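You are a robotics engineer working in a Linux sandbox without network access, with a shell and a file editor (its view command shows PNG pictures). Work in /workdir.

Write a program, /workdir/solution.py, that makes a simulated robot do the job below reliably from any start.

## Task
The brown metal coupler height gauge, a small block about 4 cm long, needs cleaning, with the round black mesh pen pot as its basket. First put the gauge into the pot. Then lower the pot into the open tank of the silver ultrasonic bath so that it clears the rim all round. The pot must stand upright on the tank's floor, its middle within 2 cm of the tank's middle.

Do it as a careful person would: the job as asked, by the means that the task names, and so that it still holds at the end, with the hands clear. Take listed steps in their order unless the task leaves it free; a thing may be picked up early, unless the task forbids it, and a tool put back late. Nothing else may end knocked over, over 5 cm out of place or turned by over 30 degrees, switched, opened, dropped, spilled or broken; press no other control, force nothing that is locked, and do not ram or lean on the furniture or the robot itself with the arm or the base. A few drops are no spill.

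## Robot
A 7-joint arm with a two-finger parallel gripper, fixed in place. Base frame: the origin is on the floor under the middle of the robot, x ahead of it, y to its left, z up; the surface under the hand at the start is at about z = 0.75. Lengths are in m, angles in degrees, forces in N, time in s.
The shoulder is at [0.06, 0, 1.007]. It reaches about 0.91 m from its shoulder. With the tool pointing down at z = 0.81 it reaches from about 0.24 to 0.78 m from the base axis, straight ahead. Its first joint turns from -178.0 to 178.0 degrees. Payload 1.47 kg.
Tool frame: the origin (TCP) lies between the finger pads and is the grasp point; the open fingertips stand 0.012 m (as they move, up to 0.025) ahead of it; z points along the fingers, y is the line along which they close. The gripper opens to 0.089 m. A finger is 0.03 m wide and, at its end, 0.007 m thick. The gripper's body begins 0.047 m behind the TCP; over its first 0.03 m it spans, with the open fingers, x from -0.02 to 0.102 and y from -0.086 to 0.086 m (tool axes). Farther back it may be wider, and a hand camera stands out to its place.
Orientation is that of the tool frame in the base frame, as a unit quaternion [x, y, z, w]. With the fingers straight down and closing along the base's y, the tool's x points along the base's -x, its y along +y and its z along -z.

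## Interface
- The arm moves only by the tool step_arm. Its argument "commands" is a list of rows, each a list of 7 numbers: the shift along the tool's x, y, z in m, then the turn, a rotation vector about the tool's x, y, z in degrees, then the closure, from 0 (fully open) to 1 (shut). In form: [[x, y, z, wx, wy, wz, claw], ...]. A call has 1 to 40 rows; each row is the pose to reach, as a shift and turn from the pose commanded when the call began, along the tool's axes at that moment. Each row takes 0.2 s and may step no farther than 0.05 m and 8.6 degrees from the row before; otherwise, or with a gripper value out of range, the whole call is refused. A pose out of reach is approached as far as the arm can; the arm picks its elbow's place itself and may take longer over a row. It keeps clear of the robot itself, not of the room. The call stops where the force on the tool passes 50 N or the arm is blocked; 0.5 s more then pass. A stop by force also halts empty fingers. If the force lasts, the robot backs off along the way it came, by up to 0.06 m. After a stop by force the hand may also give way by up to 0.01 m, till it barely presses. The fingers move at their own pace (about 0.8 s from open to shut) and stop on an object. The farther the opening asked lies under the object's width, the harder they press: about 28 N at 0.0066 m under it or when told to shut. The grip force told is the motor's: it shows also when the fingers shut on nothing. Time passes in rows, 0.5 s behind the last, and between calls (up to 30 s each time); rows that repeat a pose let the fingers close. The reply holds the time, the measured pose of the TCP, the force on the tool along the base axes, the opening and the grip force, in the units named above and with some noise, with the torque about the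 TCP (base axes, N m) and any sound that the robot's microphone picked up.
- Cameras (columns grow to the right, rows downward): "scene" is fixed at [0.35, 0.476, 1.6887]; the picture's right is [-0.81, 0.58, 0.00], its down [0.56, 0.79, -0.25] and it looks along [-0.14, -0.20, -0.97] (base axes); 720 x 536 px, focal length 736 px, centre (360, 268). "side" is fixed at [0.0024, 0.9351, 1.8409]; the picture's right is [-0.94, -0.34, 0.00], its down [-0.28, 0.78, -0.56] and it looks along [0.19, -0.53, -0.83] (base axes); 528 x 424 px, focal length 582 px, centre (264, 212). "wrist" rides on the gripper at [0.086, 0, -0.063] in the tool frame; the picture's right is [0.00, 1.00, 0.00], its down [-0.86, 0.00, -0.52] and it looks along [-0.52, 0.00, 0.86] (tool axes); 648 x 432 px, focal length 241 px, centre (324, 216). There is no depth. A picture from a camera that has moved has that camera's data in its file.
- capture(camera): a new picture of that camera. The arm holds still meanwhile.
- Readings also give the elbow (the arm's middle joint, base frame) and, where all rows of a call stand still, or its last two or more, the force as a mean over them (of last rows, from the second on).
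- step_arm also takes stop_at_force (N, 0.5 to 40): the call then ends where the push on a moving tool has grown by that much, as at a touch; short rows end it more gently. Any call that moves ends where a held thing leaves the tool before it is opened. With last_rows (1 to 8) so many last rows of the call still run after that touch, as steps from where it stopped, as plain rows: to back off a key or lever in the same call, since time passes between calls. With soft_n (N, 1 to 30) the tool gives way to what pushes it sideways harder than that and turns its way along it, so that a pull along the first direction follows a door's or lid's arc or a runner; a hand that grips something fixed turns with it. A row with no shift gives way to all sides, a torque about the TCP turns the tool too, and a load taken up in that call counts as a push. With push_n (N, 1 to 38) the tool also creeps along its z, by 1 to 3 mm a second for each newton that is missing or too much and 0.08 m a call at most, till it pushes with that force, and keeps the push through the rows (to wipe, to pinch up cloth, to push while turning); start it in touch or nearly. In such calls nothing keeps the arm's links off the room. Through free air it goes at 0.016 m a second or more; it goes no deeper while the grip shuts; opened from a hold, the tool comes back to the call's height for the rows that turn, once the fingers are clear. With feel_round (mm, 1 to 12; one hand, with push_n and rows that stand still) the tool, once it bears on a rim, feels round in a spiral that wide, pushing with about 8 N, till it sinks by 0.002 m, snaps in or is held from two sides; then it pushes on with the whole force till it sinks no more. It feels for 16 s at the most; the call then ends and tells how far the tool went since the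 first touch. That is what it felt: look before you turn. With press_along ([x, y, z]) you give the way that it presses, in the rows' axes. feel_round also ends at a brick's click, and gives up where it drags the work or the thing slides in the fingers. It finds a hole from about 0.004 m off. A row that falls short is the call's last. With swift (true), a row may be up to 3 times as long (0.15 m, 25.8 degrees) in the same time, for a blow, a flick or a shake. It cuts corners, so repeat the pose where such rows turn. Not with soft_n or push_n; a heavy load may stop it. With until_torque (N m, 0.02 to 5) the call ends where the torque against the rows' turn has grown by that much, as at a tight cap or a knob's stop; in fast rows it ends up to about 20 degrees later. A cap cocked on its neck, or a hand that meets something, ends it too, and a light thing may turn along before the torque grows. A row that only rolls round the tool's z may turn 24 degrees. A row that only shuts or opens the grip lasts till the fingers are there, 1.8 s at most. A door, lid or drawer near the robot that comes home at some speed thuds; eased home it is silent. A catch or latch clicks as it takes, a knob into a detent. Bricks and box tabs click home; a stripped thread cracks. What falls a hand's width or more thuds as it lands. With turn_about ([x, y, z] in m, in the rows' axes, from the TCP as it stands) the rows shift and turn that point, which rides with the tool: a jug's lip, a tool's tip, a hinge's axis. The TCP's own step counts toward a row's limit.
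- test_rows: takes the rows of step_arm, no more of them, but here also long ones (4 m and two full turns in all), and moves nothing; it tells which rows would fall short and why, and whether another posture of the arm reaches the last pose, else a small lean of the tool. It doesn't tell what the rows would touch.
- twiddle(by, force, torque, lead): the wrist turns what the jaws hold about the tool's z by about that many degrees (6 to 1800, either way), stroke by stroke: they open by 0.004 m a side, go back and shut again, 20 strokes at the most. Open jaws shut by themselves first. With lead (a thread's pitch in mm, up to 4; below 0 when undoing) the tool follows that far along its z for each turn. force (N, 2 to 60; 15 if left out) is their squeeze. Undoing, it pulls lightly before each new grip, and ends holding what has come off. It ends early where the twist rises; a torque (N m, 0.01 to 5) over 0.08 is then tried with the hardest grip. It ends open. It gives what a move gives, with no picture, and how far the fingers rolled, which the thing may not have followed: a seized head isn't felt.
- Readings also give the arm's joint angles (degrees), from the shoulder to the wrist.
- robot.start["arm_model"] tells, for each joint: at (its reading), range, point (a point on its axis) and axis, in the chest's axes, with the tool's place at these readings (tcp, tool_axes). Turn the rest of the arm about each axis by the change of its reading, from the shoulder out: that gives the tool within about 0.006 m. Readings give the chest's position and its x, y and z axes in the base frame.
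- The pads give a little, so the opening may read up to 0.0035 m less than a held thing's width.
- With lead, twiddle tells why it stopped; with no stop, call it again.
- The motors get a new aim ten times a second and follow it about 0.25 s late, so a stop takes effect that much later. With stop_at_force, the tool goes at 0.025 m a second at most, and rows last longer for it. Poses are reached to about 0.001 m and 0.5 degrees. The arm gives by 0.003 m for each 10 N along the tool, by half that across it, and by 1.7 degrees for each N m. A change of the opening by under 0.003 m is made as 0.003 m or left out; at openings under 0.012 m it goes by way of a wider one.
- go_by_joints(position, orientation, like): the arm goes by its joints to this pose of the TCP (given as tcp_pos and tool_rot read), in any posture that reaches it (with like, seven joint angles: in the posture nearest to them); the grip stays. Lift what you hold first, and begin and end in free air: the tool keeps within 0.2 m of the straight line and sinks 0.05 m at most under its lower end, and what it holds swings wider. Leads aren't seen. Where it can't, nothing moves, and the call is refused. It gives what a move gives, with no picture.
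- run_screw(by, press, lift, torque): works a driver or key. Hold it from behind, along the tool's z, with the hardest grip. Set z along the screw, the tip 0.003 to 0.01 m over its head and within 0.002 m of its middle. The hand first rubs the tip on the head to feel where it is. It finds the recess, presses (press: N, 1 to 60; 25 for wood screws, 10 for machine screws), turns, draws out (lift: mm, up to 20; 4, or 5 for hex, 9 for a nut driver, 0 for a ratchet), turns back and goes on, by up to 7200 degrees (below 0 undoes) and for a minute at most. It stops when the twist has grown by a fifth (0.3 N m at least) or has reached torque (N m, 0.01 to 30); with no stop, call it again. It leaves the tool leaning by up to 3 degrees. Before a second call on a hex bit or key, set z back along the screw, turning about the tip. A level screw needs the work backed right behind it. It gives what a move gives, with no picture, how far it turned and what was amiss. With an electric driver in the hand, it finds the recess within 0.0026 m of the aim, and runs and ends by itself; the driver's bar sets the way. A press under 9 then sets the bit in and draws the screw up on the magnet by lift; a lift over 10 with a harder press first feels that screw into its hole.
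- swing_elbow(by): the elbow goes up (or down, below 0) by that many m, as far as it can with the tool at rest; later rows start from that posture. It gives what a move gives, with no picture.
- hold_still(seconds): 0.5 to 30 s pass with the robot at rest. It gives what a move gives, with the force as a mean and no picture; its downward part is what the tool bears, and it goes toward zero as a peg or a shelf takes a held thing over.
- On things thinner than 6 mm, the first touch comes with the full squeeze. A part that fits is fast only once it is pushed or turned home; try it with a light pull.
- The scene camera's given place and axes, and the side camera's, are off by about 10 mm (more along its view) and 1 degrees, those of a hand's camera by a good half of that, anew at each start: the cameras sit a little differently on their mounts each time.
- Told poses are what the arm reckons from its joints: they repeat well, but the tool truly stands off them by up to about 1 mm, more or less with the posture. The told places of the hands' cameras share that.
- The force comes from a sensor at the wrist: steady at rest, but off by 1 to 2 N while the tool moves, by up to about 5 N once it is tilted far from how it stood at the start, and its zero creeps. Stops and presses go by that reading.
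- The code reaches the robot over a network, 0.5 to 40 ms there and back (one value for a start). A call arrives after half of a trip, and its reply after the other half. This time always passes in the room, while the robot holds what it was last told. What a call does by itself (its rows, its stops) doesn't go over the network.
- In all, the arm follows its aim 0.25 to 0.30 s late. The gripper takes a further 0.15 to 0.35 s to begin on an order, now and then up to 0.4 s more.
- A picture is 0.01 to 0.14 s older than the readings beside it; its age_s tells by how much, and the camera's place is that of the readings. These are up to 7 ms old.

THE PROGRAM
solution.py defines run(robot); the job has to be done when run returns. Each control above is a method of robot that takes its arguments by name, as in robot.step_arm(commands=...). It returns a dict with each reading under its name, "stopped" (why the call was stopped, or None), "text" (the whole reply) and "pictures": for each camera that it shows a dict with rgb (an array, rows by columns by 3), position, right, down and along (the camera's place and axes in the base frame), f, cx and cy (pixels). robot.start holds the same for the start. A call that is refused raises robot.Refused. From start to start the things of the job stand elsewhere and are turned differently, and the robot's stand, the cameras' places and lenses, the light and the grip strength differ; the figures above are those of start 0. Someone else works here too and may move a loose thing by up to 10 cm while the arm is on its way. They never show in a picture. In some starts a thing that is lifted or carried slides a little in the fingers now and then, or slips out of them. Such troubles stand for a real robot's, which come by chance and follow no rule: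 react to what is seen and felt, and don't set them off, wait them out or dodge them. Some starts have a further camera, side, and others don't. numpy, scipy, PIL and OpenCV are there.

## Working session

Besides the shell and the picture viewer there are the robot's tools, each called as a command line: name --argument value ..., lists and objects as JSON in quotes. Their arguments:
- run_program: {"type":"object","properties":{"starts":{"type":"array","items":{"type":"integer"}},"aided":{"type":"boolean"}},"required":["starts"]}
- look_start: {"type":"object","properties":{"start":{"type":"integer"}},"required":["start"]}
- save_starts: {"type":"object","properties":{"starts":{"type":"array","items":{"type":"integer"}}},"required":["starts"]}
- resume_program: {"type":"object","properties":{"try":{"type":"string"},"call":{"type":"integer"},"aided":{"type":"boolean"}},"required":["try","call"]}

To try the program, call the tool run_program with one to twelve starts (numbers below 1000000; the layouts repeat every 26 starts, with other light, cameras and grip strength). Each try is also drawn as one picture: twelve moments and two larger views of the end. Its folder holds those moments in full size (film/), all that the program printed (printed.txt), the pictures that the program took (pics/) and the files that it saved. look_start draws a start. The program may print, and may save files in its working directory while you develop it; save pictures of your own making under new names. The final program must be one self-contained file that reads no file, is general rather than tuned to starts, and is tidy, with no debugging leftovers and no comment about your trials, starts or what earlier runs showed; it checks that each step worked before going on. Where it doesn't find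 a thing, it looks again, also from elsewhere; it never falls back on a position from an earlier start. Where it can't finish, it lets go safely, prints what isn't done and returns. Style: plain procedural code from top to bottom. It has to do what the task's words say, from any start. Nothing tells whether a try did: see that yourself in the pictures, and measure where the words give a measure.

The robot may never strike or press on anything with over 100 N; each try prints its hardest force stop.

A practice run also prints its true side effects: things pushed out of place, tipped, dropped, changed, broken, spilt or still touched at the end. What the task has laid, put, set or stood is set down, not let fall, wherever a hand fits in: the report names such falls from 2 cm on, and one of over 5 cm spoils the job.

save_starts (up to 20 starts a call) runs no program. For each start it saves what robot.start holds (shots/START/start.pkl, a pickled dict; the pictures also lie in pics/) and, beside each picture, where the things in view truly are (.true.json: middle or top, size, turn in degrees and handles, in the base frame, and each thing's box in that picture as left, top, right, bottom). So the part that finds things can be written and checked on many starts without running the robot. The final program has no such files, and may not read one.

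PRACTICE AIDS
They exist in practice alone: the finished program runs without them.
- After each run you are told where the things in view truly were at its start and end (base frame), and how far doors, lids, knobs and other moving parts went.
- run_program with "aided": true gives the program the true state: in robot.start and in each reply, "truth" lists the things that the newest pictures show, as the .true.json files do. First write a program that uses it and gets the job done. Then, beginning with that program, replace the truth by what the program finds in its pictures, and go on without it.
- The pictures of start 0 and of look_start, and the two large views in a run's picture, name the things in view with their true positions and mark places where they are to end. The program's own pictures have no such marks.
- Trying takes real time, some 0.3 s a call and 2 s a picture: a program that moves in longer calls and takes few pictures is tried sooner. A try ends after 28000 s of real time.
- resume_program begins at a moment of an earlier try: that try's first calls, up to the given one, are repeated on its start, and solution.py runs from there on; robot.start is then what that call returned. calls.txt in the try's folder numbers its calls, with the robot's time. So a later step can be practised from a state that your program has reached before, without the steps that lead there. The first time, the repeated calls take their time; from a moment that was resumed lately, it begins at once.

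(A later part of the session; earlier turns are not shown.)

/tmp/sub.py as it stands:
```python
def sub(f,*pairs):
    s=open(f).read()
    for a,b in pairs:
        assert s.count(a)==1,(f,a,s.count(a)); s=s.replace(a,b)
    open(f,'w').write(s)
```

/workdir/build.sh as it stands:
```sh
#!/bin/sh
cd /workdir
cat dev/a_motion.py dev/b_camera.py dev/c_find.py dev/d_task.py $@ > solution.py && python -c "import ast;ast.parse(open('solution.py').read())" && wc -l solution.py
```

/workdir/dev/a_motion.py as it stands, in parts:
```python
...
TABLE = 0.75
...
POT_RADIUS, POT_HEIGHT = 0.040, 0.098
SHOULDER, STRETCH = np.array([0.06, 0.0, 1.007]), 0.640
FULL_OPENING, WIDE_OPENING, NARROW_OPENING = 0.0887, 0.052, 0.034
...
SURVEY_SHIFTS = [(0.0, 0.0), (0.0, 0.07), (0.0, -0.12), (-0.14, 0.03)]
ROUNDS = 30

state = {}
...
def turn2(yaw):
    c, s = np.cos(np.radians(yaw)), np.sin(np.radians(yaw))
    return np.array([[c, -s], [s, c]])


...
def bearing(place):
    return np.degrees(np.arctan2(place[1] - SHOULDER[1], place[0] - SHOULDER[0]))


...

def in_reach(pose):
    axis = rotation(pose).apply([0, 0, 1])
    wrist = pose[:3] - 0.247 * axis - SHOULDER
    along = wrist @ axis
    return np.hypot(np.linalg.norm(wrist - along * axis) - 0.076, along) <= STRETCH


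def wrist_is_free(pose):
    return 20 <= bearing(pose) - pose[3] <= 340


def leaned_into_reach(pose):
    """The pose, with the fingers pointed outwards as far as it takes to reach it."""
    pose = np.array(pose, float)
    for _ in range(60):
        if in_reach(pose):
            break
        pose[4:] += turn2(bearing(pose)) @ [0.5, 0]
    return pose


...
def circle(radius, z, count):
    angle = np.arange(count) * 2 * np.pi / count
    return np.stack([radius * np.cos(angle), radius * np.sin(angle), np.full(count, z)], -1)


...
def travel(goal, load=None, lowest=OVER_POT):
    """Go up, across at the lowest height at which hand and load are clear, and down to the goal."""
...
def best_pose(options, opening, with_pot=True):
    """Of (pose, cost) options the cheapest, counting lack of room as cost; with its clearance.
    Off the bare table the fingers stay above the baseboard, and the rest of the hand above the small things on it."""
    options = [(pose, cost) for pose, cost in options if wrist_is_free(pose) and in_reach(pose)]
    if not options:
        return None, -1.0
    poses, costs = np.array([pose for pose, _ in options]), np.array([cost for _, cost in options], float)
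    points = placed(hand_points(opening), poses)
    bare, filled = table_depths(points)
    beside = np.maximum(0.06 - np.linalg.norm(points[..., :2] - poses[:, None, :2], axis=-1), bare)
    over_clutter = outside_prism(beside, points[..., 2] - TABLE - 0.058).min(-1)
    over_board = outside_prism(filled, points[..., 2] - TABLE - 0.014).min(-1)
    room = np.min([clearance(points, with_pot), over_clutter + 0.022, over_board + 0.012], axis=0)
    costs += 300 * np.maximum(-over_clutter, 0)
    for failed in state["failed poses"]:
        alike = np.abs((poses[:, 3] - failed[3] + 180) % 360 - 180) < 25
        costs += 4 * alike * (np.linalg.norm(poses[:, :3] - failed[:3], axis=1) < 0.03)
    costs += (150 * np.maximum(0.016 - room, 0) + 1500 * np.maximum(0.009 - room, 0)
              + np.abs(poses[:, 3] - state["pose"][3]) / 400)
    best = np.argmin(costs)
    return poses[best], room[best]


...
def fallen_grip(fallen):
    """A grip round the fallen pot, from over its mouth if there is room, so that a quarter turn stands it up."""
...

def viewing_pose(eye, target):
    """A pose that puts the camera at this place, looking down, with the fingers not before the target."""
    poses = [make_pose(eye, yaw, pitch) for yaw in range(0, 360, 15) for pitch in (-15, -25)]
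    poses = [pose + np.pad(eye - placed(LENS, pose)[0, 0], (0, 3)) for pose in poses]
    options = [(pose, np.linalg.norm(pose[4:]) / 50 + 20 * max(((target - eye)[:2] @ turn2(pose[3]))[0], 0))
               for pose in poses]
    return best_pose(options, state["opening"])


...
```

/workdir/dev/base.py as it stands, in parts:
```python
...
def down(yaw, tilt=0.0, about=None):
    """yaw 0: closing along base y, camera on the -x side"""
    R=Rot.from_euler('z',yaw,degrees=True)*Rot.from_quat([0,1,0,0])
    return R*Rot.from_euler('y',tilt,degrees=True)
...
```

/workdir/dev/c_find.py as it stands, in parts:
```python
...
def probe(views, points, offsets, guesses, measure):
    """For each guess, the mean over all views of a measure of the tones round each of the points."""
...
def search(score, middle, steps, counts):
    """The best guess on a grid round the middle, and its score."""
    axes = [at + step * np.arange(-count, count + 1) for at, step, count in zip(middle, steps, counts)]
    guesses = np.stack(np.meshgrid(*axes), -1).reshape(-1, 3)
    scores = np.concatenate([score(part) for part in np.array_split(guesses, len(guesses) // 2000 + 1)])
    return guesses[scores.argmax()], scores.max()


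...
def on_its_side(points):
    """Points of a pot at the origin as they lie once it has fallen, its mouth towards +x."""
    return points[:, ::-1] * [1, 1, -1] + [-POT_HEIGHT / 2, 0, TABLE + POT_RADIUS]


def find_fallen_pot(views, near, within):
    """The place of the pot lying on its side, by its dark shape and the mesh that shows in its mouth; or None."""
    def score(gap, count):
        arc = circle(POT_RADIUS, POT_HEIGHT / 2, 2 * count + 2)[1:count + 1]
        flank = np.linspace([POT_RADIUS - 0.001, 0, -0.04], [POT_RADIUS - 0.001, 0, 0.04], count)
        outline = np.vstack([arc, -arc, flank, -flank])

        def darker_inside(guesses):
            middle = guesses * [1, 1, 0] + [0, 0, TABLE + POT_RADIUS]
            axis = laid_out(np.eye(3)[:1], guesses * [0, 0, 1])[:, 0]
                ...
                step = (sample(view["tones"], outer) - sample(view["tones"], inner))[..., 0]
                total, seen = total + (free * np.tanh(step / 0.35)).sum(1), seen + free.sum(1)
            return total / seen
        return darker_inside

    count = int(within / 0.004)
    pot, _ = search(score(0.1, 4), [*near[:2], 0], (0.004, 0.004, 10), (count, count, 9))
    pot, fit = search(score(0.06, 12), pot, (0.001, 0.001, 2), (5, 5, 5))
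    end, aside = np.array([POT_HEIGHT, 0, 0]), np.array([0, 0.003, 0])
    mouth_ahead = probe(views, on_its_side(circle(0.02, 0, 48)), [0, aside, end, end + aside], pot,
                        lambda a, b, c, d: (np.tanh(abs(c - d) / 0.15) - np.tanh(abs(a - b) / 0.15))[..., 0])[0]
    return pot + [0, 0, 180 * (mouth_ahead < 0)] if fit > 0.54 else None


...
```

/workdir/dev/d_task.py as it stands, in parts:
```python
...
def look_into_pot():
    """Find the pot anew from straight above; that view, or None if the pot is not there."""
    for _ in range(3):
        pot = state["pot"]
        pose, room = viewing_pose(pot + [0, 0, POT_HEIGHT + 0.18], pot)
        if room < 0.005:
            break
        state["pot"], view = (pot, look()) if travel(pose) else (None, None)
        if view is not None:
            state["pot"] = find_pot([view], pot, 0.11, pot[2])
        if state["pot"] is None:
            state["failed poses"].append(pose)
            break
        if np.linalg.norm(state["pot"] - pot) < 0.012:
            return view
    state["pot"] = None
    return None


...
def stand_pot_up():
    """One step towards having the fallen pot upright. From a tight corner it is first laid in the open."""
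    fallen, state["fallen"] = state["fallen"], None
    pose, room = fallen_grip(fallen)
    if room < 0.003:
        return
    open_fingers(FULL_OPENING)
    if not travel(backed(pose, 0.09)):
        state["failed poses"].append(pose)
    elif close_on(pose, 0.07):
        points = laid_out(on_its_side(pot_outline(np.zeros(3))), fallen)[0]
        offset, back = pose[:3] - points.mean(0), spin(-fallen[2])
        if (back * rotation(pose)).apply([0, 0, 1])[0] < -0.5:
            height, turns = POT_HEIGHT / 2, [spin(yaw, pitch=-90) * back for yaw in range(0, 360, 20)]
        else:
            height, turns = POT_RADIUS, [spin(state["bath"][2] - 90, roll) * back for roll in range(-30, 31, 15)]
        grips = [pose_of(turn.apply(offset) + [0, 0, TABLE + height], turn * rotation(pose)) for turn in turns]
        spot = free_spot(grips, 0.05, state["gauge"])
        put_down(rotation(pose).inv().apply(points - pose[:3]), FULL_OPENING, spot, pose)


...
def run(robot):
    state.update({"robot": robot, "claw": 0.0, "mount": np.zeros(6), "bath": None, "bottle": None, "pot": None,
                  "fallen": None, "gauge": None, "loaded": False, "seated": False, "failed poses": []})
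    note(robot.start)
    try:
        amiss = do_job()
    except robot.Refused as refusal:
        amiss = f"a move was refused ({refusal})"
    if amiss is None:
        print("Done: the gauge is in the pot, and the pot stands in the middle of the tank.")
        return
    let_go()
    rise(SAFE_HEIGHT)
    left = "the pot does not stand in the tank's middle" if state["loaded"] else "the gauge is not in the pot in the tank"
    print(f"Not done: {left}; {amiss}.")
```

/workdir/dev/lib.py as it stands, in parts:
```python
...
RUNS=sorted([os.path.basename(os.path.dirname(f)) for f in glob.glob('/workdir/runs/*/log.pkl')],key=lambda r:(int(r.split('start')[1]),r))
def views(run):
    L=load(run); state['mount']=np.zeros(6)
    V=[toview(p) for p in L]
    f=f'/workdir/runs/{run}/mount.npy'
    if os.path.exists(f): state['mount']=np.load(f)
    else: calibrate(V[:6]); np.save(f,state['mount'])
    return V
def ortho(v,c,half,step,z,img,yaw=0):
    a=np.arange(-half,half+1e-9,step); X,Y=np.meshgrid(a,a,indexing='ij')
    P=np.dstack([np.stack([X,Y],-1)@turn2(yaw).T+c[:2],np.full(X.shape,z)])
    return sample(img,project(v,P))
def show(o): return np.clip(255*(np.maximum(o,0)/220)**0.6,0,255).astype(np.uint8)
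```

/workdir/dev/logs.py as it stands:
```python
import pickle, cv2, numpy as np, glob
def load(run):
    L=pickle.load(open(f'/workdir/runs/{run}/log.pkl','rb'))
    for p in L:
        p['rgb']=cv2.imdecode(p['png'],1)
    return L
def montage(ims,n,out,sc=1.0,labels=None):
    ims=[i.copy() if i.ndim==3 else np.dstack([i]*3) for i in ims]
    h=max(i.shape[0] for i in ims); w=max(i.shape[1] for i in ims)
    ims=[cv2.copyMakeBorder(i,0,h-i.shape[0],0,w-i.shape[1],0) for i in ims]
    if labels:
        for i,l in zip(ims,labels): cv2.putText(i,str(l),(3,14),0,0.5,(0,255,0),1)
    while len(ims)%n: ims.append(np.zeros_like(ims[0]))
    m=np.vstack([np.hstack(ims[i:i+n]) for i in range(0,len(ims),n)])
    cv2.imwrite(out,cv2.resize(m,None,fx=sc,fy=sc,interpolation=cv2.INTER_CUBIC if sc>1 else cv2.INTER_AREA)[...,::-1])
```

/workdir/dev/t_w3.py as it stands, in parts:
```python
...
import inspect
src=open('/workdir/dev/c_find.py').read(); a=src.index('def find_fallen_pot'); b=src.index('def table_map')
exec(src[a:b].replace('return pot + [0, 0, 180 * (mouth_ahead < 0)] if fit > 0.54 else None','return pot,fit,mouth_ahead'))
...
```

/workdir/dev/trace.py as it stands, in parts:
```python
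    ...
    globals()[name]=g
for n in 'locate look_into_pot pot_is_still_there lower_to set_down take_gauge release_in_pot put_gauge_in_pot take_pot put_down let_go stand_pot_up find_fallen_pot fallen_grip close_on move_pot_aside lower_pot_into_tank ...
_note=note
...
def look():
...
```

resume_program --try "013_start33" --call 53 --aided true

```text
start 33: the program ran to its end; ended at 152 s after 21 calls; force stops 0; side effects: pen pot tipped; pen pot was dropped, not set down; pen pot was let fall 12 cm into its place; picture: runs/037_start33/film.png
truly, at the start (base frame, m): brown height gauge middle [0.258, 0.547, 0.756], turned -61.0 degrees; pen pot middle [0.291, 0.345, 0.799], turned 153.0 degrees; bath top [0.447, 0.415, 0.81], turned -90.0 degrees; wheelset middle [0.084, 0.415, 0.768], turned -59.0 degrees; flat wagon middle [0.16, 0.37, 0.772], turned -90.0 degrees; wheelset middle [0.094, 0.474, 0.768], turned -102.0 degrees; wheelset middle [0.086, 0.492, 0.768], turned -86.0 degrees; goods van middle [0.16, 0.52, 0.787], turned -90.0 degrees; track rubber middle [-0.13, 0.41, 0.76], turned -75.0 degrees; open wagon middle [0.01, 0.63, 0.785], turned -90.0 degrees
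truly, at the end (base frame, m): brown height gauge middle [0.277, 0.478, 0.763], turned -89.0 degrees; pen pot middle [0.29, 0.465, 0.789], turned -175.0 degrees; bath top [0.447, 0.415, 0.81], turned -90.0 degrees; goods van middle [0.16, 0.52, 0.787], turned -90.0 degrees; throttle power key middle [0.141, 0.72, 0.81], slid to -0.0 (shut 0.0, open 0.002); direction slider middle [0.101, 0.71, 0.815], slid to 0.018 (shut 0.0, open 0.018); wheelset middle [0.086, 0.492, 0.768], turned -86.0 degrees; wheelset middle [0.094, 0.474, 0.768], turned -102.0 degrees; speed knob middle [0.121, 0.788, 0.818], turned to 0.0 degrees (shut 0.0, open 270.0); open wagon middle [0.01, 0.63, 0.785], turned -90.0 degrees; wheelset middle [0.084, 0.415, 0.768], turned -59.0 degrees; flat wagon middle [0.16, 0.37, 0.772], turned -90.0 degrees; wash bottle middle [0.479, 0.605, 0.855], turned 180.0 degrees; throttle cord middle [0.424, 0.691, 0.761]; ultrasonic bath timer knob middle [0.351, 0.381, 0.782], turned to 0.0 degrees (shut 0.0, open 270.0); ultrasonic bath middle [0.447, 0.415, 0.84], turned -90.0 degrees
truly, parts that move: ultrasonic bath timer knob turns from 0 (shut) to 270 (open) degrees: 0 at the start, 0 to 0 on the way, 0 at the end; throttle power key slides from 0 (shut) to 2 (open) mm: -0 at the start, -0 to -0 on the way, -0 at the end; direction slider slides from 0 (shut) to 18 (open) mm: 18 at the start, 18 to 18 on the way, 18 at the end; label printer power button slides from 0 (shut) to 2 (open) mm: -0 at the start, -0 to -0 on the way, -0 at the end; speed knob turns from 0 (shut) to 270 (open) degrees: 0 at the start, 0 to 0 on the way, 0 at the end; ultrasonic bath power button slides from 0 (shut) to 2 (open) mm: -0 at the start, -0 to -0 on the way,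 -0 at the end; open wagon axle turns from 0 (shut) to 360 (open) degrees: -0 at the start, -0 to -0 on the way, -0 at the end
[ 0.289  0.462 94.   ]
-0.13 [0.234, 0.315, 0.887, -165.0, 14.489, 3.882] 0.061591297295965165
0 [0.225, 0.445, 0.887, -165.0, 14.489, 3.882] 0.06770259210844669
0.13 [0.213, 0.592, 0.887, -180.0, 15.0, -0.0] 0.08141562283535052
Done: the gauge is in the pot, and the pot stands in the middle of the tank.
```

```bash
cd /workdir && cat > dev/t_x4.py <<'EOF'
exec(open('/workdir/dev/lib.py').read())
ims=[];labels=[]
for run in RUNS:
    if int(run[:3])<31 or int(run[:3])>37: continue
    V=views(run); L=load(run)
    for v,p in zip(V,L):
        if v['tag']!='ends': continue
        pot=p['belief']['fallen']
        ims.append(show(ortho(v,pot,0.09,0.0006,0.79,v['rgb']*(0.5+0.5*v['free'][...,None]),pot[2]-90))); labels.append(run)
montage(ims,6,'m.png',labels=labels)
EOF
python dev/t_x4.py
```

```text
(no output)
```

View /workdir/m.png

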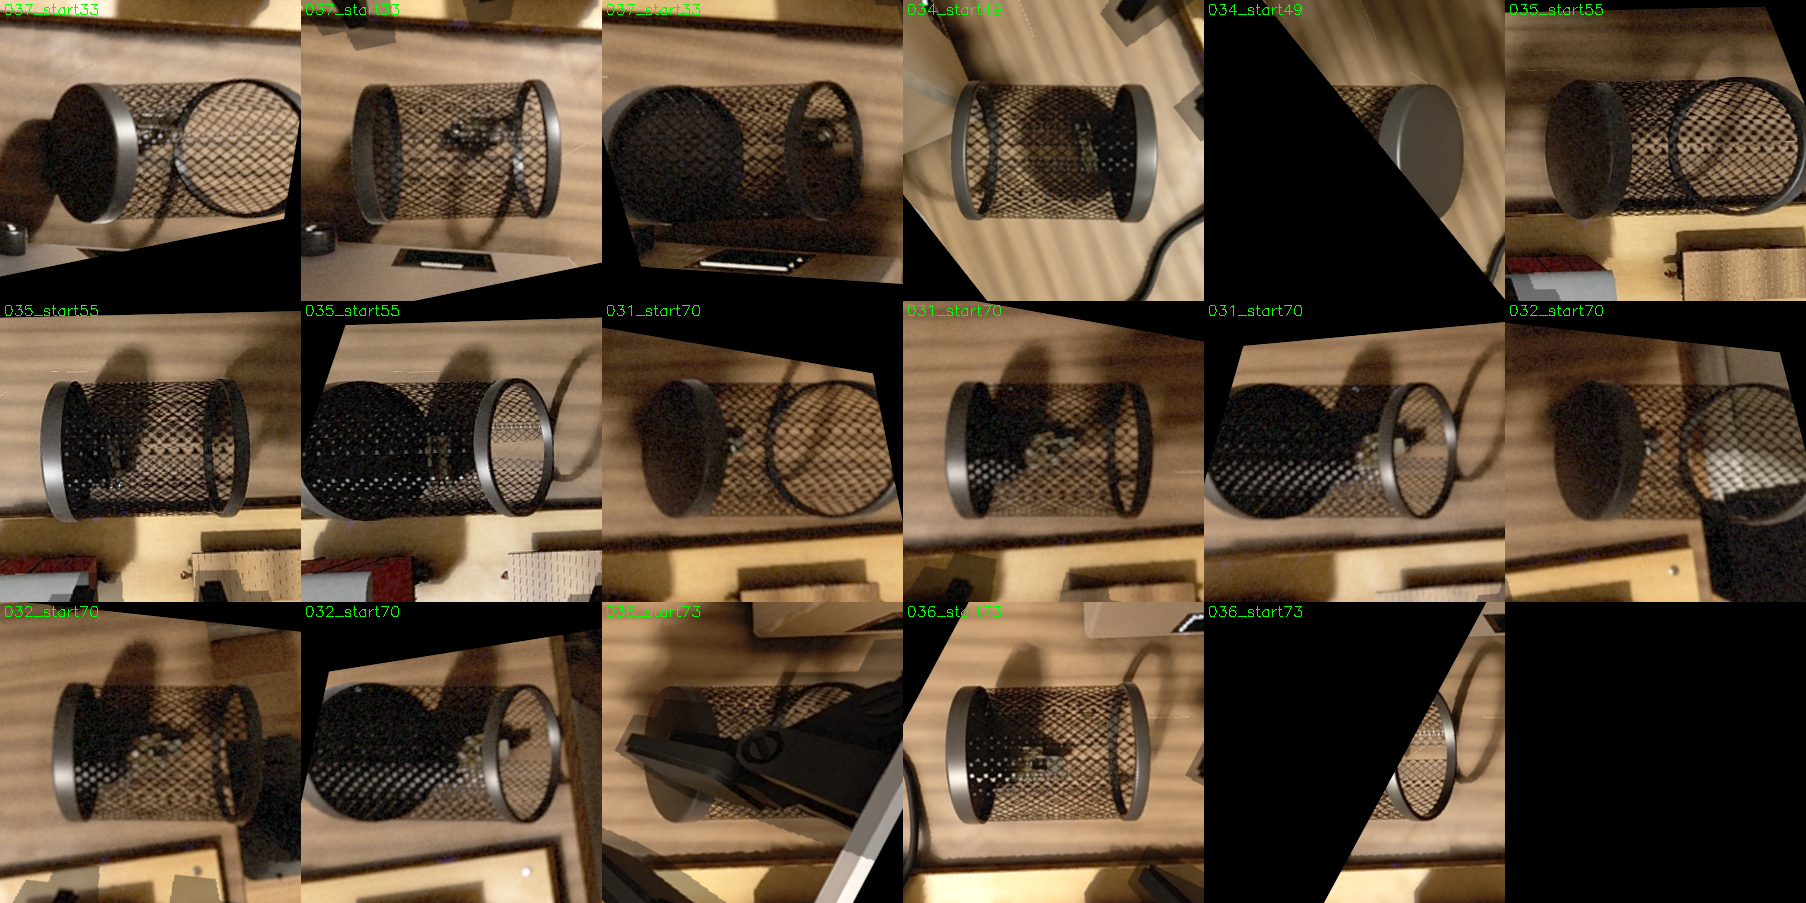

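```bash
cd /workdir && cat > dev/t_x5.py <<'EOF'
exec(open('/workdir/dev/lib.py').read())
def feats(vs,pot):
    G=np.array([pot,pot+[0,0,180]]); f=[]
    disc=on_its_side(np.vstack([circle(0.008,POT_HEIGHT-0.003,12),circle(0.016,POT_HEIGHT-0.003,24)]))
    for sh in (0.02,0.03):
        e=np.array([sh,0,0])
        s=probe(vs,disc,[0,e],G,lambda a,b:np.tanh((a-b)[...,0]/1.0)); f.append(s[0]-s[1])
        s=probe(vs,disc,[0,e],G,lambda a,b:-np.tanh(np.linalg.norm(a-b,axis=-1)/1.0)); f.append(s[0]-s[1])
    s=probe(vs,disc,[0],G,lambda a:a[...,0]); f.append(s[0]-s[1])
    s=probe(vs,disc,[0],G,lambda a:np.exp(a[...,0])*a[...,1]/50); f.append(s[0]-s[1])
    s=probe(vs,disc,[0,np.array([0,0.003,0])],G,lambda a,b:np.tanh(abs(a-b)/0.15)[...,0]); f.append(s[0]-s[1])
    return np.round(f,2)
for run in RUNS:
    if int(run[:3])<31 or int(run[:3])>37: continue
    V=views(run); L=load(run); E=[v for v in V if v['tag']=='ends']
    if not E: continue
    pot=L[-1]['belief']['fallen']+[0,0,180*('49' in run)]
    print(run,'mid',feats([E[-2]],pot),'all',feats(E,pot))
D=pickle.load(open('/tmp/fallenD.pkl','rb')); state['mount']=np.zeros(6)
for d in D:
    vs=[{a:(b.astype(np.float32) if a in('rgb','tones','free') else b) for a,b in v.items()} for v in d['vs']]
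    print('%2d'%d['k'],d['run'],feats(vs,d['pot']))
EOF
python dev/t_x5.py
```

```text
037_start33 mid [0.18 0.18 0.22 0.33 0.98 0.87 0.31] all [-0.06 -0.09 -0.1  -0.02  0.89  0.82  0.29]
034_start49 mid [0.63 0.51 0.6  0.51 0.9  0.96 0.27] all [0.39 0.34 0.51 0.46 0.43 0.79 0.42]
035_start55 mid [0.45 0.33 0.51 0.38 0.63 0.54 0.24] all [0.34 0.14 0.52 0.27 0.99 0.77 0.3 ]
031_start70 mid [0.62 0.37 0.59 0.44 0.63 0.82 0.1 ] all [0.3  0.17 0.42 0.33 0.88 0.98 0.15]
032_start70 mid [ 0.65  0.34  0.66  0.26 -0.24  0.2   0.16] all [0.59 0.16 0.79 0.17 0.59 0.58 0.19]
036_start73 mid [0.51 0.36 0.41 0.4  0.91 1.06 0.23] all [0.7  0.39 0.64 0.43 1.35 1.3  0.2 ]
 0 013_start33 [-0.6   0.11 -0.26  0.17  0.59  0.67  0.18]
 1 013_start33 [-0.33 -0.09 -0.04  0.12  0.92  0.55  0.14]
 2 013_start33 [-0.1  -0.1   0.05  0.09  1.13  0.91  0.1 ]
 3 013_start33 [-0.69 -0.03 -0.54  0.09  0.52  0.4   0.19]
 4 013_start34 [-0.17  0.01  0.21  0.27  0.84  0.7   0.23]
 5 013_start34 [-0.38  0.18  0.05  0.23  0.48  0.56  0.21]
 6 013_start34 [-0.1  -0.13  0.09  0.05  1.08  0.93  0.22]
 7 013_start34 [-0.56  0.04 -0.24  0.08  0.36  0.49  0.1 ]
 8 019_start34 [-0.2   0.05  0.19  0.26  0.83  0.72  0.21]
 9 019_start34 [ 0.04 -0.08  0.12 -0.03 -0.86 -0.8   0.01]
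10 019_start34 [ 0.19  0.07  0.16  0.04 -0.21 -0.06  0.31]
11 021_start34 [-0.17  0.03  0.21  0.27  0.85  0.72  0.23]
12 021_start34 [0.24 0.17 0.3  0.21 0.34 0.32 0.01]
13 023_start49 [0.35 0.37 0.33 0.33 0.84 0.42 0.18]
14 023_start49 [0.3  0.3  0.28 0.28 0.75 0.46 0.2 ]
15 023_start49 [0.49 0.24 0.61 0.4  1.17 0.94 0.05]
16 023_start49 [ 0.41  0.23  0.58  0.33  1.18  0.91 -0.01]
17 023_start49 [0.28 0.15 0.53 0.31 1.28 0.92 0.11]
18 028_start55 [-0.2  -0.14 -0.1   0.04  1.07  0.64  0.28]
19 028_start55 [0.44 0.32 0.55 0.35 0.76 0.5  0.09]
20 028_start59 [-0.32  0.14  0.1   0.23  0.5   0.53  0.11]
21 028_start59 [ 0.27  0.29  0.61  0.44  1.02  0.83 -0.  ]
22 030_start70 [ 0.24 -0.09  0.53 -0.06 -0.56 -0.54  0.13]
23 030_start70 [ 0.43  0.16  0.39  0.2  -0.28 -0.26  0.19]
24 030_start70 [ 0.28 -0.12  0.49 -0.11 -0.59 -0.58  0.07]
25 030_start70 [ 0.42  0.15  0.39  0.2  -0.3  -0.26  0.15]
26 030_start70 [ 0.28 -0.11  0.59 -0.1  -0.53 -0.51  0.23]
27 030_start70 [ 0.33  0.17  0.42  0.27 -0.31 -0.26  0.15]
28 030_start70 [ 0.3   0.22  0.28  0.24  0.29  0.43 -0.06]
29 030_start70 [ 0.32  0.23  0.27  0.23  0.27  0.43 -0.05]
30 030_start73 [-0.39  0.01 -0.07  0.18  0.85  0.88  0.25]
31 030_start73 [0.39 0.11 0.59 0.39 1.46 1.42 0.22]
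32 030_start73 [0.4  0.11 0.63 0.42 1.55 1.57 0.25]
```

```bash
cd /workdir && cat > /tmp/e1.py <<'EOF'
exec(open('/tmp/sub.py').read())
sub('dev/a_motion.py',
('''def viewing_pose(eye, target):
    """A pose that puts the camera at this place, looking down, with the fingers not before the target."""
''','''def viewing_pose(eye):
    """A pose that puts the camera at this place, looking down."""
'''),
('''    options = [(pose, np.linalg.norm(pose[4:]) / 50 + 20 * max(((target - eye)[:2] @ turn2(pose[3]))[0], 0))
               for pose in poses]
    return best_pose(options, state["opening"])
''','''    return best_pose([(pose, np.linalg.norm(pose[4:]) / 50) for pose in poses], state["opening"])
'''))
sub('dev/d_task.py',('viewing_pose(pot + [0, 0, POT_HEIGHT + 0.18], pot)','viewing_pose(pot + [0, 0, POT_HEIGHT + 0.18])'),
('''    fallen, state["fallen"] = state["fallen"], None
    pose, room = fallen_grip(fallen)
''','''    fallen, state["fallen"] = state["fallen"], None
    pose, room = viewing_pose(np.array([*fallen[:2], TABLE + 0.22]))
    if room < 0.005 or not travel(pose):
        state["failed poses"].append(pose)
        return
    fallen = towards_mouth(look(), fallen)
    pose, room = fallen_grip(fallen)
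'''))
sub('dev/c_find.py',
('''    """The place of the pot lying on its side, by its dark shape and the mesh that shows in its mouth; or None."""''',
'''    """The place of the pot lying on its side, whichever way round, by its dark shape; or None."""'''),
('''    end, aside = np.array([POT_HEIGHT, 0, 0]), np.array([0, 0.003, 0])
    mouth_ahead = probe(views, on_its_side(circle(0.02, 0, 48)), [0, aside, end, end + aside], pot,
                        lambda a, b, c, d: (np.tanh(abs(c - d) / 0.15) - np.tanh(abs(a - b) / 0.15))[..., 0])[0]
    return pot + [0, 0, 180 * (mouth_ahead < 0)] if fit > 0.54 else None
''','''    return pot if fit > 0.54 else None


def towards_mouth(view, fallen):
    """The fallen pot's place, turned towards its mouth: from close above, that end shows the mesh and what is behind it."""
    def see_through(inside, beside, beyond):
        return (np.tanh(inside - beyond) + 2 * np.tanh(abs(inside - beside) / 0.15))[..., 0]

    ways = np.array([fallen, fallen + [0, 0, 180]])
    end = on_its_side(np.vstack([circle(radius, POT_HEIGHT - 0.003, 24) for radius in (0.008, 0.016)]))
    return ways[probe([view], end, np.array([[0, 0, 0], [0, 0.003, 0], [0.03, 0, 0]]), ways, see_through).argmax()]
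'''))
EOF
python /tmp/e1.py; grep -n -A200 "t4[0-9][0-9]" runs/030_start70/trace.txt | grep -v "truth\|find_b\|find_pot\|find_gauge" | cut -c1-200 | head -90
```

```text
202:    travel True | t402 [0.234, 0.443, 0.895, -3.437, 0.118, 0.111] 0.0885 F 0.0 j [70, -1, 0, -108] 
205:    pot_is_still_there True | t402 [0.234, 0.443, 0.895, -3.437, 0.118, 0.111] 0.0885 F 0.0 j [70, -1, 0, -108] 
206:      lower_to True | t407 [0.233, 0.445, 0.827, -2.979, 0.0, 0.0] 0.0885 F 0.0 j [73, -5, 2, -109] 
207:      grip True | t410 [0.233, 0.445, 0.827, -2.979, 0.0, 0.0] 0.0771 F 11.7 j [73, -5, 2, -109] 
208:    close_on True | t410 [0.233, 0.445, 0.827, -2.979, 0.0, 0.0] 0.0771 F 11.7 j [73, -5, 2, -109] 
209:  take_pot ([0.233, 0.445, 0.827, -3.25, 0.0, 0.0],[..]) | t410 [0.233, 0.445, 0.827, -2.979, 0.0, 0.0] 0.0771 F 11.7 j [73, -5, 2, -109] 
210-   STOP stopped in row 9: the held thing left the tool; the commanded pose is now the measured one [0.233, 0.445, 0.965, -2.979, 0.115, -0.003] [-0.1, 0.1, -0.3]
211:  travel False | t412 [0.233, 0.445, 0.965, -2.979, 0.115, -0.003] 0.0718 F 0.1 j [72, -3, 0, -108] stopped in row 9: the held thing left th
212:  grip False | t414 [0.233, 0.445, 0.966, -2.979, 0.115, -0.003] 0.0 F 17.3 j [72, -3, 0, -108] 
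213:lower_pot_into_tank None | t414 [0.233, 0.445, 0.966, -2.979, 0.115, -0.003] 0.0 F 17.3 j [72, -3, 0, -108] 
216:  find_fallen_pot None | t433 [0.27, 0.439, 1.1, -169.559, 0.218, 0.135] 0.0338 F 0.1 j [77, -13, 0, 54] 
219:    travel True | t445 [0.358, 0.404, 1.004, -164.704, 14.218, 3.764] 0.0338 F 0.0 j [71, -14, -13, 49] 
222:  look_into_pot None | t445 [0.358, 0.404, 1.004, -164.704, 14.218, 3.764] 0.0338 F 0.0 j [71, -14, -13, 49] 
225:  find_fallen_pot [0.222, 0.358, 262.0] | t469 [0.269, 0.51, 1.099, -166.446, 0.014, -0.114] 0.0338 F 0.0 j [86, -24, 7, 50] 
228:locate True | t469 [0.269, 0.51, 1.099, -166.446, 0.014, -0.114] 0.0338 F 0.0 j [86, -24, 7, 50] 
229:  fallen_grip ([0.217, 0.322, 0.793, -96.249, 9.54, 43.127],0.017) | t469 [0.269, 0.51, 1.099, -166.446, 0.014, -0.114] 0.0338 F 0.0 j [86, -24, 7, 50] 
230-   SHORT row 4 (row 4: joint 2, 4 at its end (1 is at the shoulder); short by 0.008 m and 0.0 degrees)
231:  travel False | t488 [0.204, 0.262, 0.935, -96.301, 9.376, 43.402] 0.0889 F 0.1 j [93, -74, -85, 10] 
232:stand_pot_up None | t488 [0.204, 0.262, 0.935, -96.301, 9.376, 43.402] 0.0889 F 0.1 j [93, -74, -85, 10] 
235-  find_fallen_pot None | t515 [0.271, 0.44, 1.1, -169.559, 0.135, -0.218] 0.0346 F 0.1 j [75, -11, 0, 54] 
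238-    travel True | t527 [0.358, 0.438, 1.004, -194.953, 14.189, -4.065] 0.0346 F 0.1 j [80, -20, -13, 80] 
241-  look_into_pot None | t527 [0.358, 0.438, 1.004, -194.953, 14.189, -4.065] 0.0346 F 0.1 j [80, -20, -13, 80] 
244-  find_fallen_pot [0.222, 0.358, 262.0] | t553 [0.27, 0.511, 1.1, -166.333, 0.127, -0.1] 0.0346 F 0.1 j [89, -27, 8, 49] 
247-locate True | t553 [0.27, 0.511, 1.1, -166.333, 0.127, -0.1] 0.0346 F 0.1 j [89, -27, 8, 49] 
248-  fallen_grip ([0.222, 0.358, 0.794, -98.0, 0.0, 0.0],0.022) | t553 [0.27, 0.511, 1.1, -166.333, 0.127, -0.1] 0.0346 F 0.1 j [89, -27, 8, 49] 
249-  travel True | t570 [0.223, 0.357, 0.884, -98.275, -0.087, -0.075] 0.0885 F 0.0 j [93, -27, -6, -12] 
250-    lower_to True | t575 [0.222, 0.359, 0.794, -97.865, 0.075, -0.086] 0.0885 F 0.1 j [92, -26, 4, -20] 
251-    grip True | t578 [0.222, 0.359, 0.794, -97.865, 0.0, 0.0] 0.0779 F 9.9 j [92, -26, 4, -19] 
252-  close_on True | t578 [0.222, 0.359, 0.794, -97.865, 0.0, 0.0] 0.0779 F 9.9 j [92, -26, 4, -19] 
253-  free_spot [0.222, 0.458, 0.794, -93.25, 0.0, 0.0] | t578 [0.222, 0.359, 0.794, -97.865, 0.0, 0.0] 0.0779 F 9.9 j [92, -26, 4, -19] 
254-   STOP stopped in row 5: the held thing left the tool; the commanded pose is now the measured one [0.222, 0.358, 0.862, -97.865, 0.086, 0.075] [0.0, 0.7, 0.3]
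255-      travel False | t580 [0.222, 0.358, 0.862, -97.865, 0.086, 0.075] 0.0737 F 0.1 j [91, -25, -4, -14] stopped in row 5: the held thing left th
256-    set_down False | t580 [0.222, 0.358, 0.862, -97.865, 0.086, 0.075] 0.0737 F 0.1 j [91, -25, -4, -14] stopped in row 5: the held thing left th
257-    grip False | t582 [0.222, 0.359, 0.862, -97.865, 0.086, 0.075] 0.0 F 17.5 j [91, -25, -4, -14] 
258-  put_down None | t582 [0.222, 0.359, 0.862, -97.865, 0.086, 0.075] 0.0 F 17.5 j [91, -25, -4, -14] 
259-stand_pot_up None | t582 [0.222, 0.359, 0.862, -97.865, 0.086, 0.075] 0.0 F 17.5 j [91, -25, -4, -14] 
262-  find_fallen_pot None | t607 [0.269, 0.44, 1.1, -169.902, 0.0, 0.0] 0.0338 F 0.1 j [52, 12, 0, 55] 
265-    travel True | t620 [0.376, 0.375, 1.005, -134.938, 10.429, 10.546] 0.0338 F 0.0 j [45, 5, -1, 6] 
268-  look_into_pot None | t620 [0.376, 0.375, 1.005, -134.938, 10.429, 10.546] 0.0338 F 0.0 j [45, 5, -1, 6] 
271-  find_fallen_pot [0.218, 0.359, 262.0] | t643 [0.27, 0.51, 1.1, -166.446, -0.1, -0.127] 0.0338 F 0.1 j [78, -14, 4, 52] 
274-locate True | t643 [0.27, 0.51, 1.1, -166.446, -0.1, -0.127] 0.0338 F 0.1 j [78, -14, 4, 52] 
275-  fallen_grip ([0.218, 0.359, 0.794, -98.0, 0.0, 0.0],0.026) | t643 [0.27, 0.51, 1.1, -166.446, -0.1, -0.127] 0.0338 F 0.1 j [78, -14, 4, 52] 
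276-  travel True | t659 [0.217, 0.36, 0.884, -98.113, -0.064, 0.248] 0.0889 F 0.1 j [78, -12, -2, -14] 
277-    lower_to True | t665 [0.218, 0.359, 0.794, -98.113, -0.064, 0.248] 0.0889 F 0.1 j [77, -11, 2, -17] 
278-    grip True | t668 [0.218, 0.359, 0.794, -98.113, 0.237, -0.098] 0.0779 F 11.1 j [77, -11, 1, -16] 
279-  close_on True | t668 [0.218, 0.359, 0.794, -98.113, 0.237, -0.098] 0.0779 F 11.1 j [77, -11, 1, -16] 
280-  free_spot [0.222, 0.47, 0.794, -93.25, 0.0, 0.0] | t668 [0.218, 0.359, 0.794, -98.113, 0.237, -0.098] 0.0779 F 11.1 j [77, -11, 1, -16] 
281-      travel True | t672 [0.223, 0.47, 0.893, -93.324, -0.403, 0.093] 0.0771 F 9.8 j [82, -12, 3, -18] 
282-   STOP stopped in row 3: the force on the tool changed by as much as was asked; the commanded pose now lies [0.222, 0.47, 0.795, -93.403, 0.407, 0.069] [-0.1, 0.1, 0.2]
283-    set_down True | t681 [0.223, 0.47, 0.894, -93.403, 0.407, 0.069] 0.0889 F 0.1 j [82, -12, 2, -17] 
284-  put_down None | t681 [0.223, 0.47, 0.894, -93.403, 0.407, 0.069] 0.0889 F 0.1 j [82, -12, 2, -17] 
285-stand_pot_up None | t681 [0.223, 0.47, 0.894, -93.403, 0.407, 0.069] 0.0889 F 0.1 j [82, -12, 2, -17] 
288-  find_fallen_pot [0.22, 0.463, -94.0] | t706 [0.27, 0.44, 1.1, -169.445, 0.011, -0.114] 0.0334 F 0.2 j [68, -4, 0, 54] 
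291-locate True | t706 [0.27, 0.44, 1.1, -169.445, 0.011, -0.114] 0.0334 F 0.2 j [68, -4, 0, 54] 
292-  fallen_grip ([0.218, 0.426, 0.793, -95.751, -0.365, 44.168],0.021) | t706 [0.27, 0.44, 1.1, -169.445, 0.011, -0.114] 0.0334 F 0.2 j [68, -4, 0, 54] 
293-  travel True | t724 [0.218, 0.364, 0.858, -95.686, -0.559, 44.035] 0.0889 F 0.1 j [132, -75, 16, -52] 
294-    lower_to True | t730 [0.218, 0.426, 0.792, -95.686, -0.471, 44.106] 0.0889 F 0.2 j [175, -112, 16, -57] 
295-    grip True | t732 [0.218, 0.426, 0.793, -96.209, -0.104, 44.09] 0.0794 F 11.1 j [176, -112, 16, -56] 
296-  close_on True | t732 [0.218, 0.426, 0.793, -96.209, -0.104, 44.09] 0.0794 F 11.1 j [176, -112, 16, -56] 
297-  free_spot [0.223, 0.463, 0.836, -104.333, -11.388, -44.568] | t732 [0.218, 0.426, 0.793, -96.209, -0.104, 44.09] 0.0794 F 11.1 j [176, -112, 16, -56] 
298-   STOP stopped in row 5: the held thing left the tool; the commanded pose is now the measured one [0.218, 0.426, 0.868, -96.209, -0.025, 44.011] [-0.1, -0.1, -0.2]
299-      travel False | t734 [0.218, 0.426, 0.868, -96.209, -0.025, 44.011] 0.0741 F 0.1 j [152, -85, 20, -48] stopped in row 5: the held thing left th
300-    set_down False | t734 [0.218, 0.426, 0.868, -96.209, -0.025, 44.011] 0.0741 F 0.1 j [152, -85, 20, -48] stopped in row 5: the held thing left th
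301-    grip False | t736 [0.218, 0.426, 0.868, -96.209, -0.025, 44.011] 0.0 F 16.5 j [152, -85, 20, -48] 
302-  put_down None | t736 [0.218, 0.426, 0.868, -96.209, -0.025, 44.011] 0.0 F 16.5 j [152, -85, 20, -48] 
303-stand_pot_up None | t736 [0.218, 0.426, 0.868, -96.209, -0.025, 44.011] 0.0 F 16.5 j [152, -85, 20, -48] 
306-  find_fallen_pot [0.218, 0.461, 86.0] | t763 [0.27, 0.44, 1.101, -169.331, 0.103, 0.125] 0.0338 F 0.1 j [52, 12, 0, 54] 
309-locate True | t763 [0.27, 0.44, 1.101, -169.331, 0.103, 0.125] 0.0338 F 0.1 j [52, 12, 0, 54] 
310-  fallen_grip ([0.221, 0.497, 0.793, -92.675, -6.176, -33.68],0.023) | t763 [0.27, 0.44, 1.101, -169.331, 0.103, 0.125] 0.0338 F 0.1 j [52, 12, 0, 54] 
311-  travel True | t782 [0.229, 0.546, 0.868, -92.095, -4.798, -29.407] 0.0889 F 0.0 j [66, 20, -18, -8] 
312-    lower_to True | t787 [0.221, 0.498, 0.794, -92.798, -6.335, -33.662] 0.0889 F 0.1 j [61, 21, -17, -5] 
313-    grip True | t790 [0.221, 0.498, 0.794, -92.629, -6.285, -33.672] 0.079 F 11.2 j [61, 21, -17, -5] 
314-  close_on True | t790 [0.221, 0.498, 0.794, -92.629, -6.285, -33.672] 0.079 F 11.2 j [61, 21, -17, -5] 
315-  free_spot [0.222, 0.481, 0.835, -95.667, 5.529, 55.726] | t790 [0.221, 0.498, 0.794, -92.629, -6.285, -33.672] 0.079 F 11.2 j [61, 21, -17, -5] 
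316-      travel True | t797 [0.222, 0.48, 0.893, -95.881, 5.746, 55.955] 0.079 F 11.5 j [42, 29, 144, -153] 
317-   STOP stopped in row 17: the force on the tool changed by as much as was asked; the commanded pose now lie [0.221, 0.482, 0.834, -95.794, 5.707, 55.999] [0.2, -0.1, 0.1]
318-    set_down True | t804 [0.221, 0.481, 0.905, -95.871, 5.385, 55.614] 0.0889 F 0.0 j [42, 29, 140, -148] 
319-  put_down None | t804 [0.221, 0.481, 0.905, -95.871, 5.385, 55.614] 0.0889 F 0.0 j [42, 29, 140, -148] 
320-stand_pot_up None | t804 [0.221, 0.481, 0.905, -95.871, 5.385, 55.614] 0.0889 F 0.0 j [42, 29, 140, -148] 
325-locate True | t830 [0.27, 0.44, 1.1, -169.331, 0.228, 0.021] 0.0334 F 0.0 j [49, 16, -1, 54] 
326-  travel True | t838 [0.156, 0.467, 0.945, -165.063, 14.093, 3.817] 0.0334 F 0.0 j [56, 28, -17, 78] 
329-look_into_pot None | t838 [0.156, 0.467, 0.945, -165.063, 14.093, 3.817] 0.0334 F 0.0 j [56, 28, -17, 78] 
334-locate True | t864 [0.27, 0.441, 1.1, -169.902, 0.353, -0.084] 0.0334 F 0.1 j [65, -1, 0, 54] 
335-  travel True | t873 [0.154, 0.502, 0.945, -194.708, 14.203, -3.918] 0.0334 F 0.2 j [83, 3, -17, 108] 
338-look_into_pot None | t873 [0.154, 0.502, 0.945, -194.708, 14.203, -3.918] 0.0334 F 0.2 j [83, 3, -17, 108] 
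343-locate True | t900 [0.27, 0.441, 1.1, -169.559, 0.477, -0.186] 0.0334 F 0.0 j [74, -9, 0, 54] 
344-  travel True | t910 [0.172, 0.439, 0.945, -135.41, 10.689, 10.595] 0.0334 F 0.1 j [81, -3, -13, 43] 
347-look_into_pot None | t910 [0.172, 0.439, 0.945, -135.41, 10.689, 10.595] 0.0334 F 0.1 j [81, -3, -13, 43] 
352-locate True | t936 [0.27, 0.44, 1.1, -169.445, 0.239, -0.093] 0.0334 F 0.1 j [53, 12, -1, 54] 
353-  travel True | t946 [0.173, 0.532, 0.945, -224.804, 10.257, -10.69] 0.0334 F 0.0 j [71, 14, -17, 135] 
```

```bash
cd /workdir && cat dev/full.py; cat dev/summ.py; python - <<'EOF'
import glob,re,collections
S=collections.defaultdict(lambda:[0,0])
for f in sorted(glob.glob('/workdir/runs/*/trace.txt')):
    T=open(f).read()
    if 'left the tool' not in T: continue
    cur=None; row=[]
    for l in T.splitlines():
        m=re.search(r'^\s*grip True.*\] (0\.\d+) F ([\d.]+)',l)
        if m:
            w,F=float(m[1]),float(m[2]); row.append(['p' if w>0.06 else 'g',F,0])
        if 'STOP' in l and 'left the tool' in l and row: row[-1][2]=1
    print(f.split('/')[3],' '.join('%s%.0f%s'%(a,b,'*'*c) for a,b,c in row))
EOF
```

```text
def grip(least):
    set_fingers(0)
    say('grip True full',state['opening'],state['F'])
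    return state["opening"] >= least
import sys,glob,pickle,re,numpy as np
for d in sorted(glob.glob(f'/workdir/runs/{sys.argv[1]}_*'),key=lambda r:int(r.split('start')[1])):
    T=open(d+'/trace.txt').read(); L=pickle.load(open(d+'/log.pkl','rb'))
    first={}; moved={}
    for p in L:
        for k,t in (p['truth'] or {}).items():
            c=t.get('centre') or t.get('top')
            if k in('brown height gauge','pen pot') or 'wheelset' in k or 'axle' in k or c is None: continue
            e=np.linalg.norm(np.array(c)-first.setdefault(k,np.array(c)))
            if e>0.0011: moved[k]=round(max(e,moved.get(k,0)),3)
    ev=[]
    for l in T.splitlines():
        m=re.match(r'\s*(\w+) (False|None)',l)
        if m and m[1] in('travel','lower_to','pot_is_still_there','gauge_is_still_there','look_into_pot','set_down','locate','let_go','stand_pot_up','move_pot_aside','free_spot'): ev.append(m[1])
        if 'STOP' in l and 'left the tool' in l: ev.append('SLIP')
        if 'STOP' in l and ('limit' in l or 'block' in l): ev.append('FORCE')
        if 'SHORT' in l: ev.append('SHORT')
    print(d.split('/')[-1],moved,' '.join(ev).replace('SLIP travel','SLIP').replace('_is_still_there','_gone'))
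013_start26 
013_start29 
013_start32 
013_start33 
013_start34 
020_start26 g12* g12 p12
020_start34 g9* g9 p11* p11
020_start37 g10* g10* g9* g12 p9
020_start39 g15 p15* p15* p15* p17
023_start45 g11* g12 p15
023_start47 g10* g10* g9* g10* g10* g10* g10 p10
023_start49 p12 g10 g10 p12* p12* p12* p11 p12* p10 p9* p12
023_start50 g10* g9* p11 g12 p12
024_start39 
024_start47 
025_start14 g10 p11 p11*
026_start14 g10 p12* p12
026_start29 g10* g10* g10* g10*
028_start54 g12* g12* g12* g12* g12 p14
028_start55 g9* g10 p9* p10 p12 p12* p12
028_start56 g9* g12 p10
028_start58 g12* g11* p14
028_start59 g14* g15* p14* p12 p15 p14
029_start66 g14* g12* g12 p15
029_start68 g12* g12* g12 g12 g12 p15
030_start70 g11* g11* g12* g11* g11* g11* g11 p12* p10* p11 p11* p11
030_start73 g15 p14* p14 p13 p15 p15
```

```bash
cd /workdir && for r in 024_start39 024_start47 013_start26 013_start29 013_start32 013_start33 013_start34; do echo == $r; grep -h "left the tool; \|grip True" runs/$r/trace.txt | sed 's/; the commanded pose is now the measured one//' | cut -c1-130; done; ls runs | grep ^024
```

```text
== 024_start39
grip True full 0.0107 28.1
   STOP stopped in row 5: the held thing left the tool [0.25, 0.556, 0.85, -109.124, -0.013, 0.413] [0.1, 0.2, -0.1]
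grip True full 0.0 20.7
grip True full 0.0107 28.1
grip True full 0.0796 27.1
== 024_start47
grip True full 0.0109 28.1
   STOP stopped in row 5: the held thing left the tool [0.303, 0.691, 0.852, -168.042, -0.897, 6.362] [-0.5, 0.3, 0.4]
grip True full 0.0 21.1
grip True full 0.01 27.6
   STOP stopped in row 6: the held thing left the tool [0.311, 0.696, 0.869, -157.041, 11.261, 4.512] [-0.7, -0.1, 0.9]
grip True full 0.0 22.6
grip True full 0.0124 28.0
grip True full 0.0789 27.4
== 013_start26
   STOP stopped in row 8: the held thing left the tool [0.24, 0.53, 0.917, -117.124, -5.639, -10.575] [-0.2, -0.2, -0.5]
    travel False | t48 [0.24, 0.53, 0.917, -117.124, -5.639, -10.575] 0.0 stopped in row 8: the held thing left the tool; the comm
== 013_start29
   STOP stopped in row 8: the held thing left the tool [0.315, 0.628, 0.892, -78.555, -0.306, -0.194] [-0.8, -0.2, 0.2]
    travel False | t49 [0.315, 0.628, 0.892, -78.555, -0.306, -0.194] 0.0 stopped in row 8: the held thing left the tool; the comm
   STOP stopped in row 4: the held thing left the tool [0.315, 0.629, 0.843, -258.716, 0.0, 0.0] [-0.4, 0.1, 0.2]
    travel False | t103 [0.315, 0.629, 0.843, -258.716, 0.0, 0.0] 0.0 stopped in row 4: the held thing left the tool; the commande
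   STOP stopped in row 19: the held thing left the tool [0.319, 0.437, 0.824, -40.133, -0.108, 0.039] [-0.2, -0.2, 0.0]
    lower_to True | t171 [0.319, 0.437, 0.824, -40.133, -0.108, 0.039] 0.0 stopped in row 19: the held thing left the tool; the co
== 013_start32
   STOP stopped in row 4: the held thing left the tool [0.321, 0.383, 0.881, -50.158, 0.269, -0.505] [-0.6, 0.0, 0.2]
   STOP stopped in row 5: the held thing left the tool [0.32, 0.384, 0.908, -22.957, 0.089, -0.135] [-0.5, -0.2, -0.4]
  travel False | t73 [0.32, 0.384, 0.908, -22.957, 0.089, -0.135] 0.0399 stopped in row 5: the held thing left the tool; the comma
   STOP stopped in row 5: the held thing left the tool [0.322, 0.386, 0.922, -122.358, -0.045, -0.156] [-0.4, -0.6, 0.2]
  travel False | t120 [0.322, 0.386, 0.922, -122.358, -0.045, -0.156] 0.0179 stopped in row 5: the held thing left the tool; the c
== 013_start33
   STOP stopped in row 10: the held thing left the tool [0.289, 0.346, 1.013, 0.802, 0.344, 0.002] [-0.1, 0.2, 0.7]
  travel False | t87 [0.289, 0.346, 1.013, 0.802, 0.344, 0.002] 0.0676 stopped in row 10: the held thing left the tool; the comman
== 013_start34
   STOP stopped in row 15: the held thing left the tool [0.295, 0.552, 0.894, -34.804, 0.0, 0.0] [-0.2, 0.5, -0.1]
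    travel False | t53 [0.295, 0.552, 0.894, -34.804, 0.0, 0.0] 0.0 stopped in row 15: the held thing left the tool; the command
   STOP stopped in row 8: the held thing left the tool [0.288, 0.405, 0.963, 0.344, -0.228, -0.23] [0.4, 0.0, 0.4]
  travel False | t138 [0.288, 0.405, 0.963, 0.344, -0.228, -0.23] 0.0501 stopped in row 8: the held thing left the tool; the comma
024_start37
024_start39
024_start47
024_start50
```

```bash
cd /workdir && cat > /tmp/e1.py <<'EOF'
exec(open('/tmp/sub.py').read())
sub('dev/a_motion.py',
('SHOULDER, STRETCH = np.array([0.06, 0.0, 1.007]), 0.640','SHOULDER, LEAST_STRETCH, MOST_STRETCH = np.array([0.06, 0.0, 1.007]), 0.22, 0.64'),
('''def in_reach(pose):
''','''def stretch(pose):
    """How far upper arm and forearm have to span for this pose."""
'''),
('- 0.076, along) <= STRETCH','- 0.076, along)'),
('''def wrist_is_free(pose):
    return 20 <= bearing(pose) - pose[3] <= 340
''','''def within_joint_ranges(pose):
    return 20 <= bearing(pose) - pose[3] <= 340 and LEAST_STRETCH <= stretch(pose) <= MOST_STRETCH
'''),
('        if in_reach(pose):','        if stretch(pose) <= MOST_STRETCH:'),
('if wrist_is_free(pose) and in_reach(pose)]','if within_joint_ranges(pose)]'),
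('ROUNDS = 30','ROUNDS = 40'))
sub('dev/d_task.py',
('''    left = "the pot does not stand in the tank's middle" if state["loaded"] else "the gauge is not in the pot in the tank"
    print(f"Not done: {left}; {amiss}.")''','''    first_step = "" if state["loaded"] else "the gauge is not in the pot, and "
    print(f"Not done: {first_step}the loaded pot does not stand in the middle of the tank; {amiss}.")'''))
EOF
python /tmp/e1.py; grep -n "in_reach\|wrist_is_free\|STRETCH" dev/[a-d]_*.py; sed -i 's/find_fallen_pot fallen_grip/find_fallen_pot towards_mouth fallen_grip/' dev/trace.py; ./build.sh dev/trace.py; grep -n "" runs/030_start70/calls.txt | sed -n '340,343p'
```

```text
dev/a_motion.py:20:SHOULDER, LEAST_STRETCH, MOST_STRETCH = np.array([0.06, 0.0, 1.007]), 0.22, 0.64
dev/a_motion.py:93:    return 20 <= bearing(pose) - pose[3] <= 340 and LEAST_STRETCH <= stretch(pose) <= MOST_STRETCH
dev/a_motion.py:100:        if stretch(pose) <= MOST_STRETCH:
1069 solution.py
340:340 702.3 s capture
341:341 705.5 s step_arm
342:342 705.5 s capture
343:343 714.6 s step_arm
```

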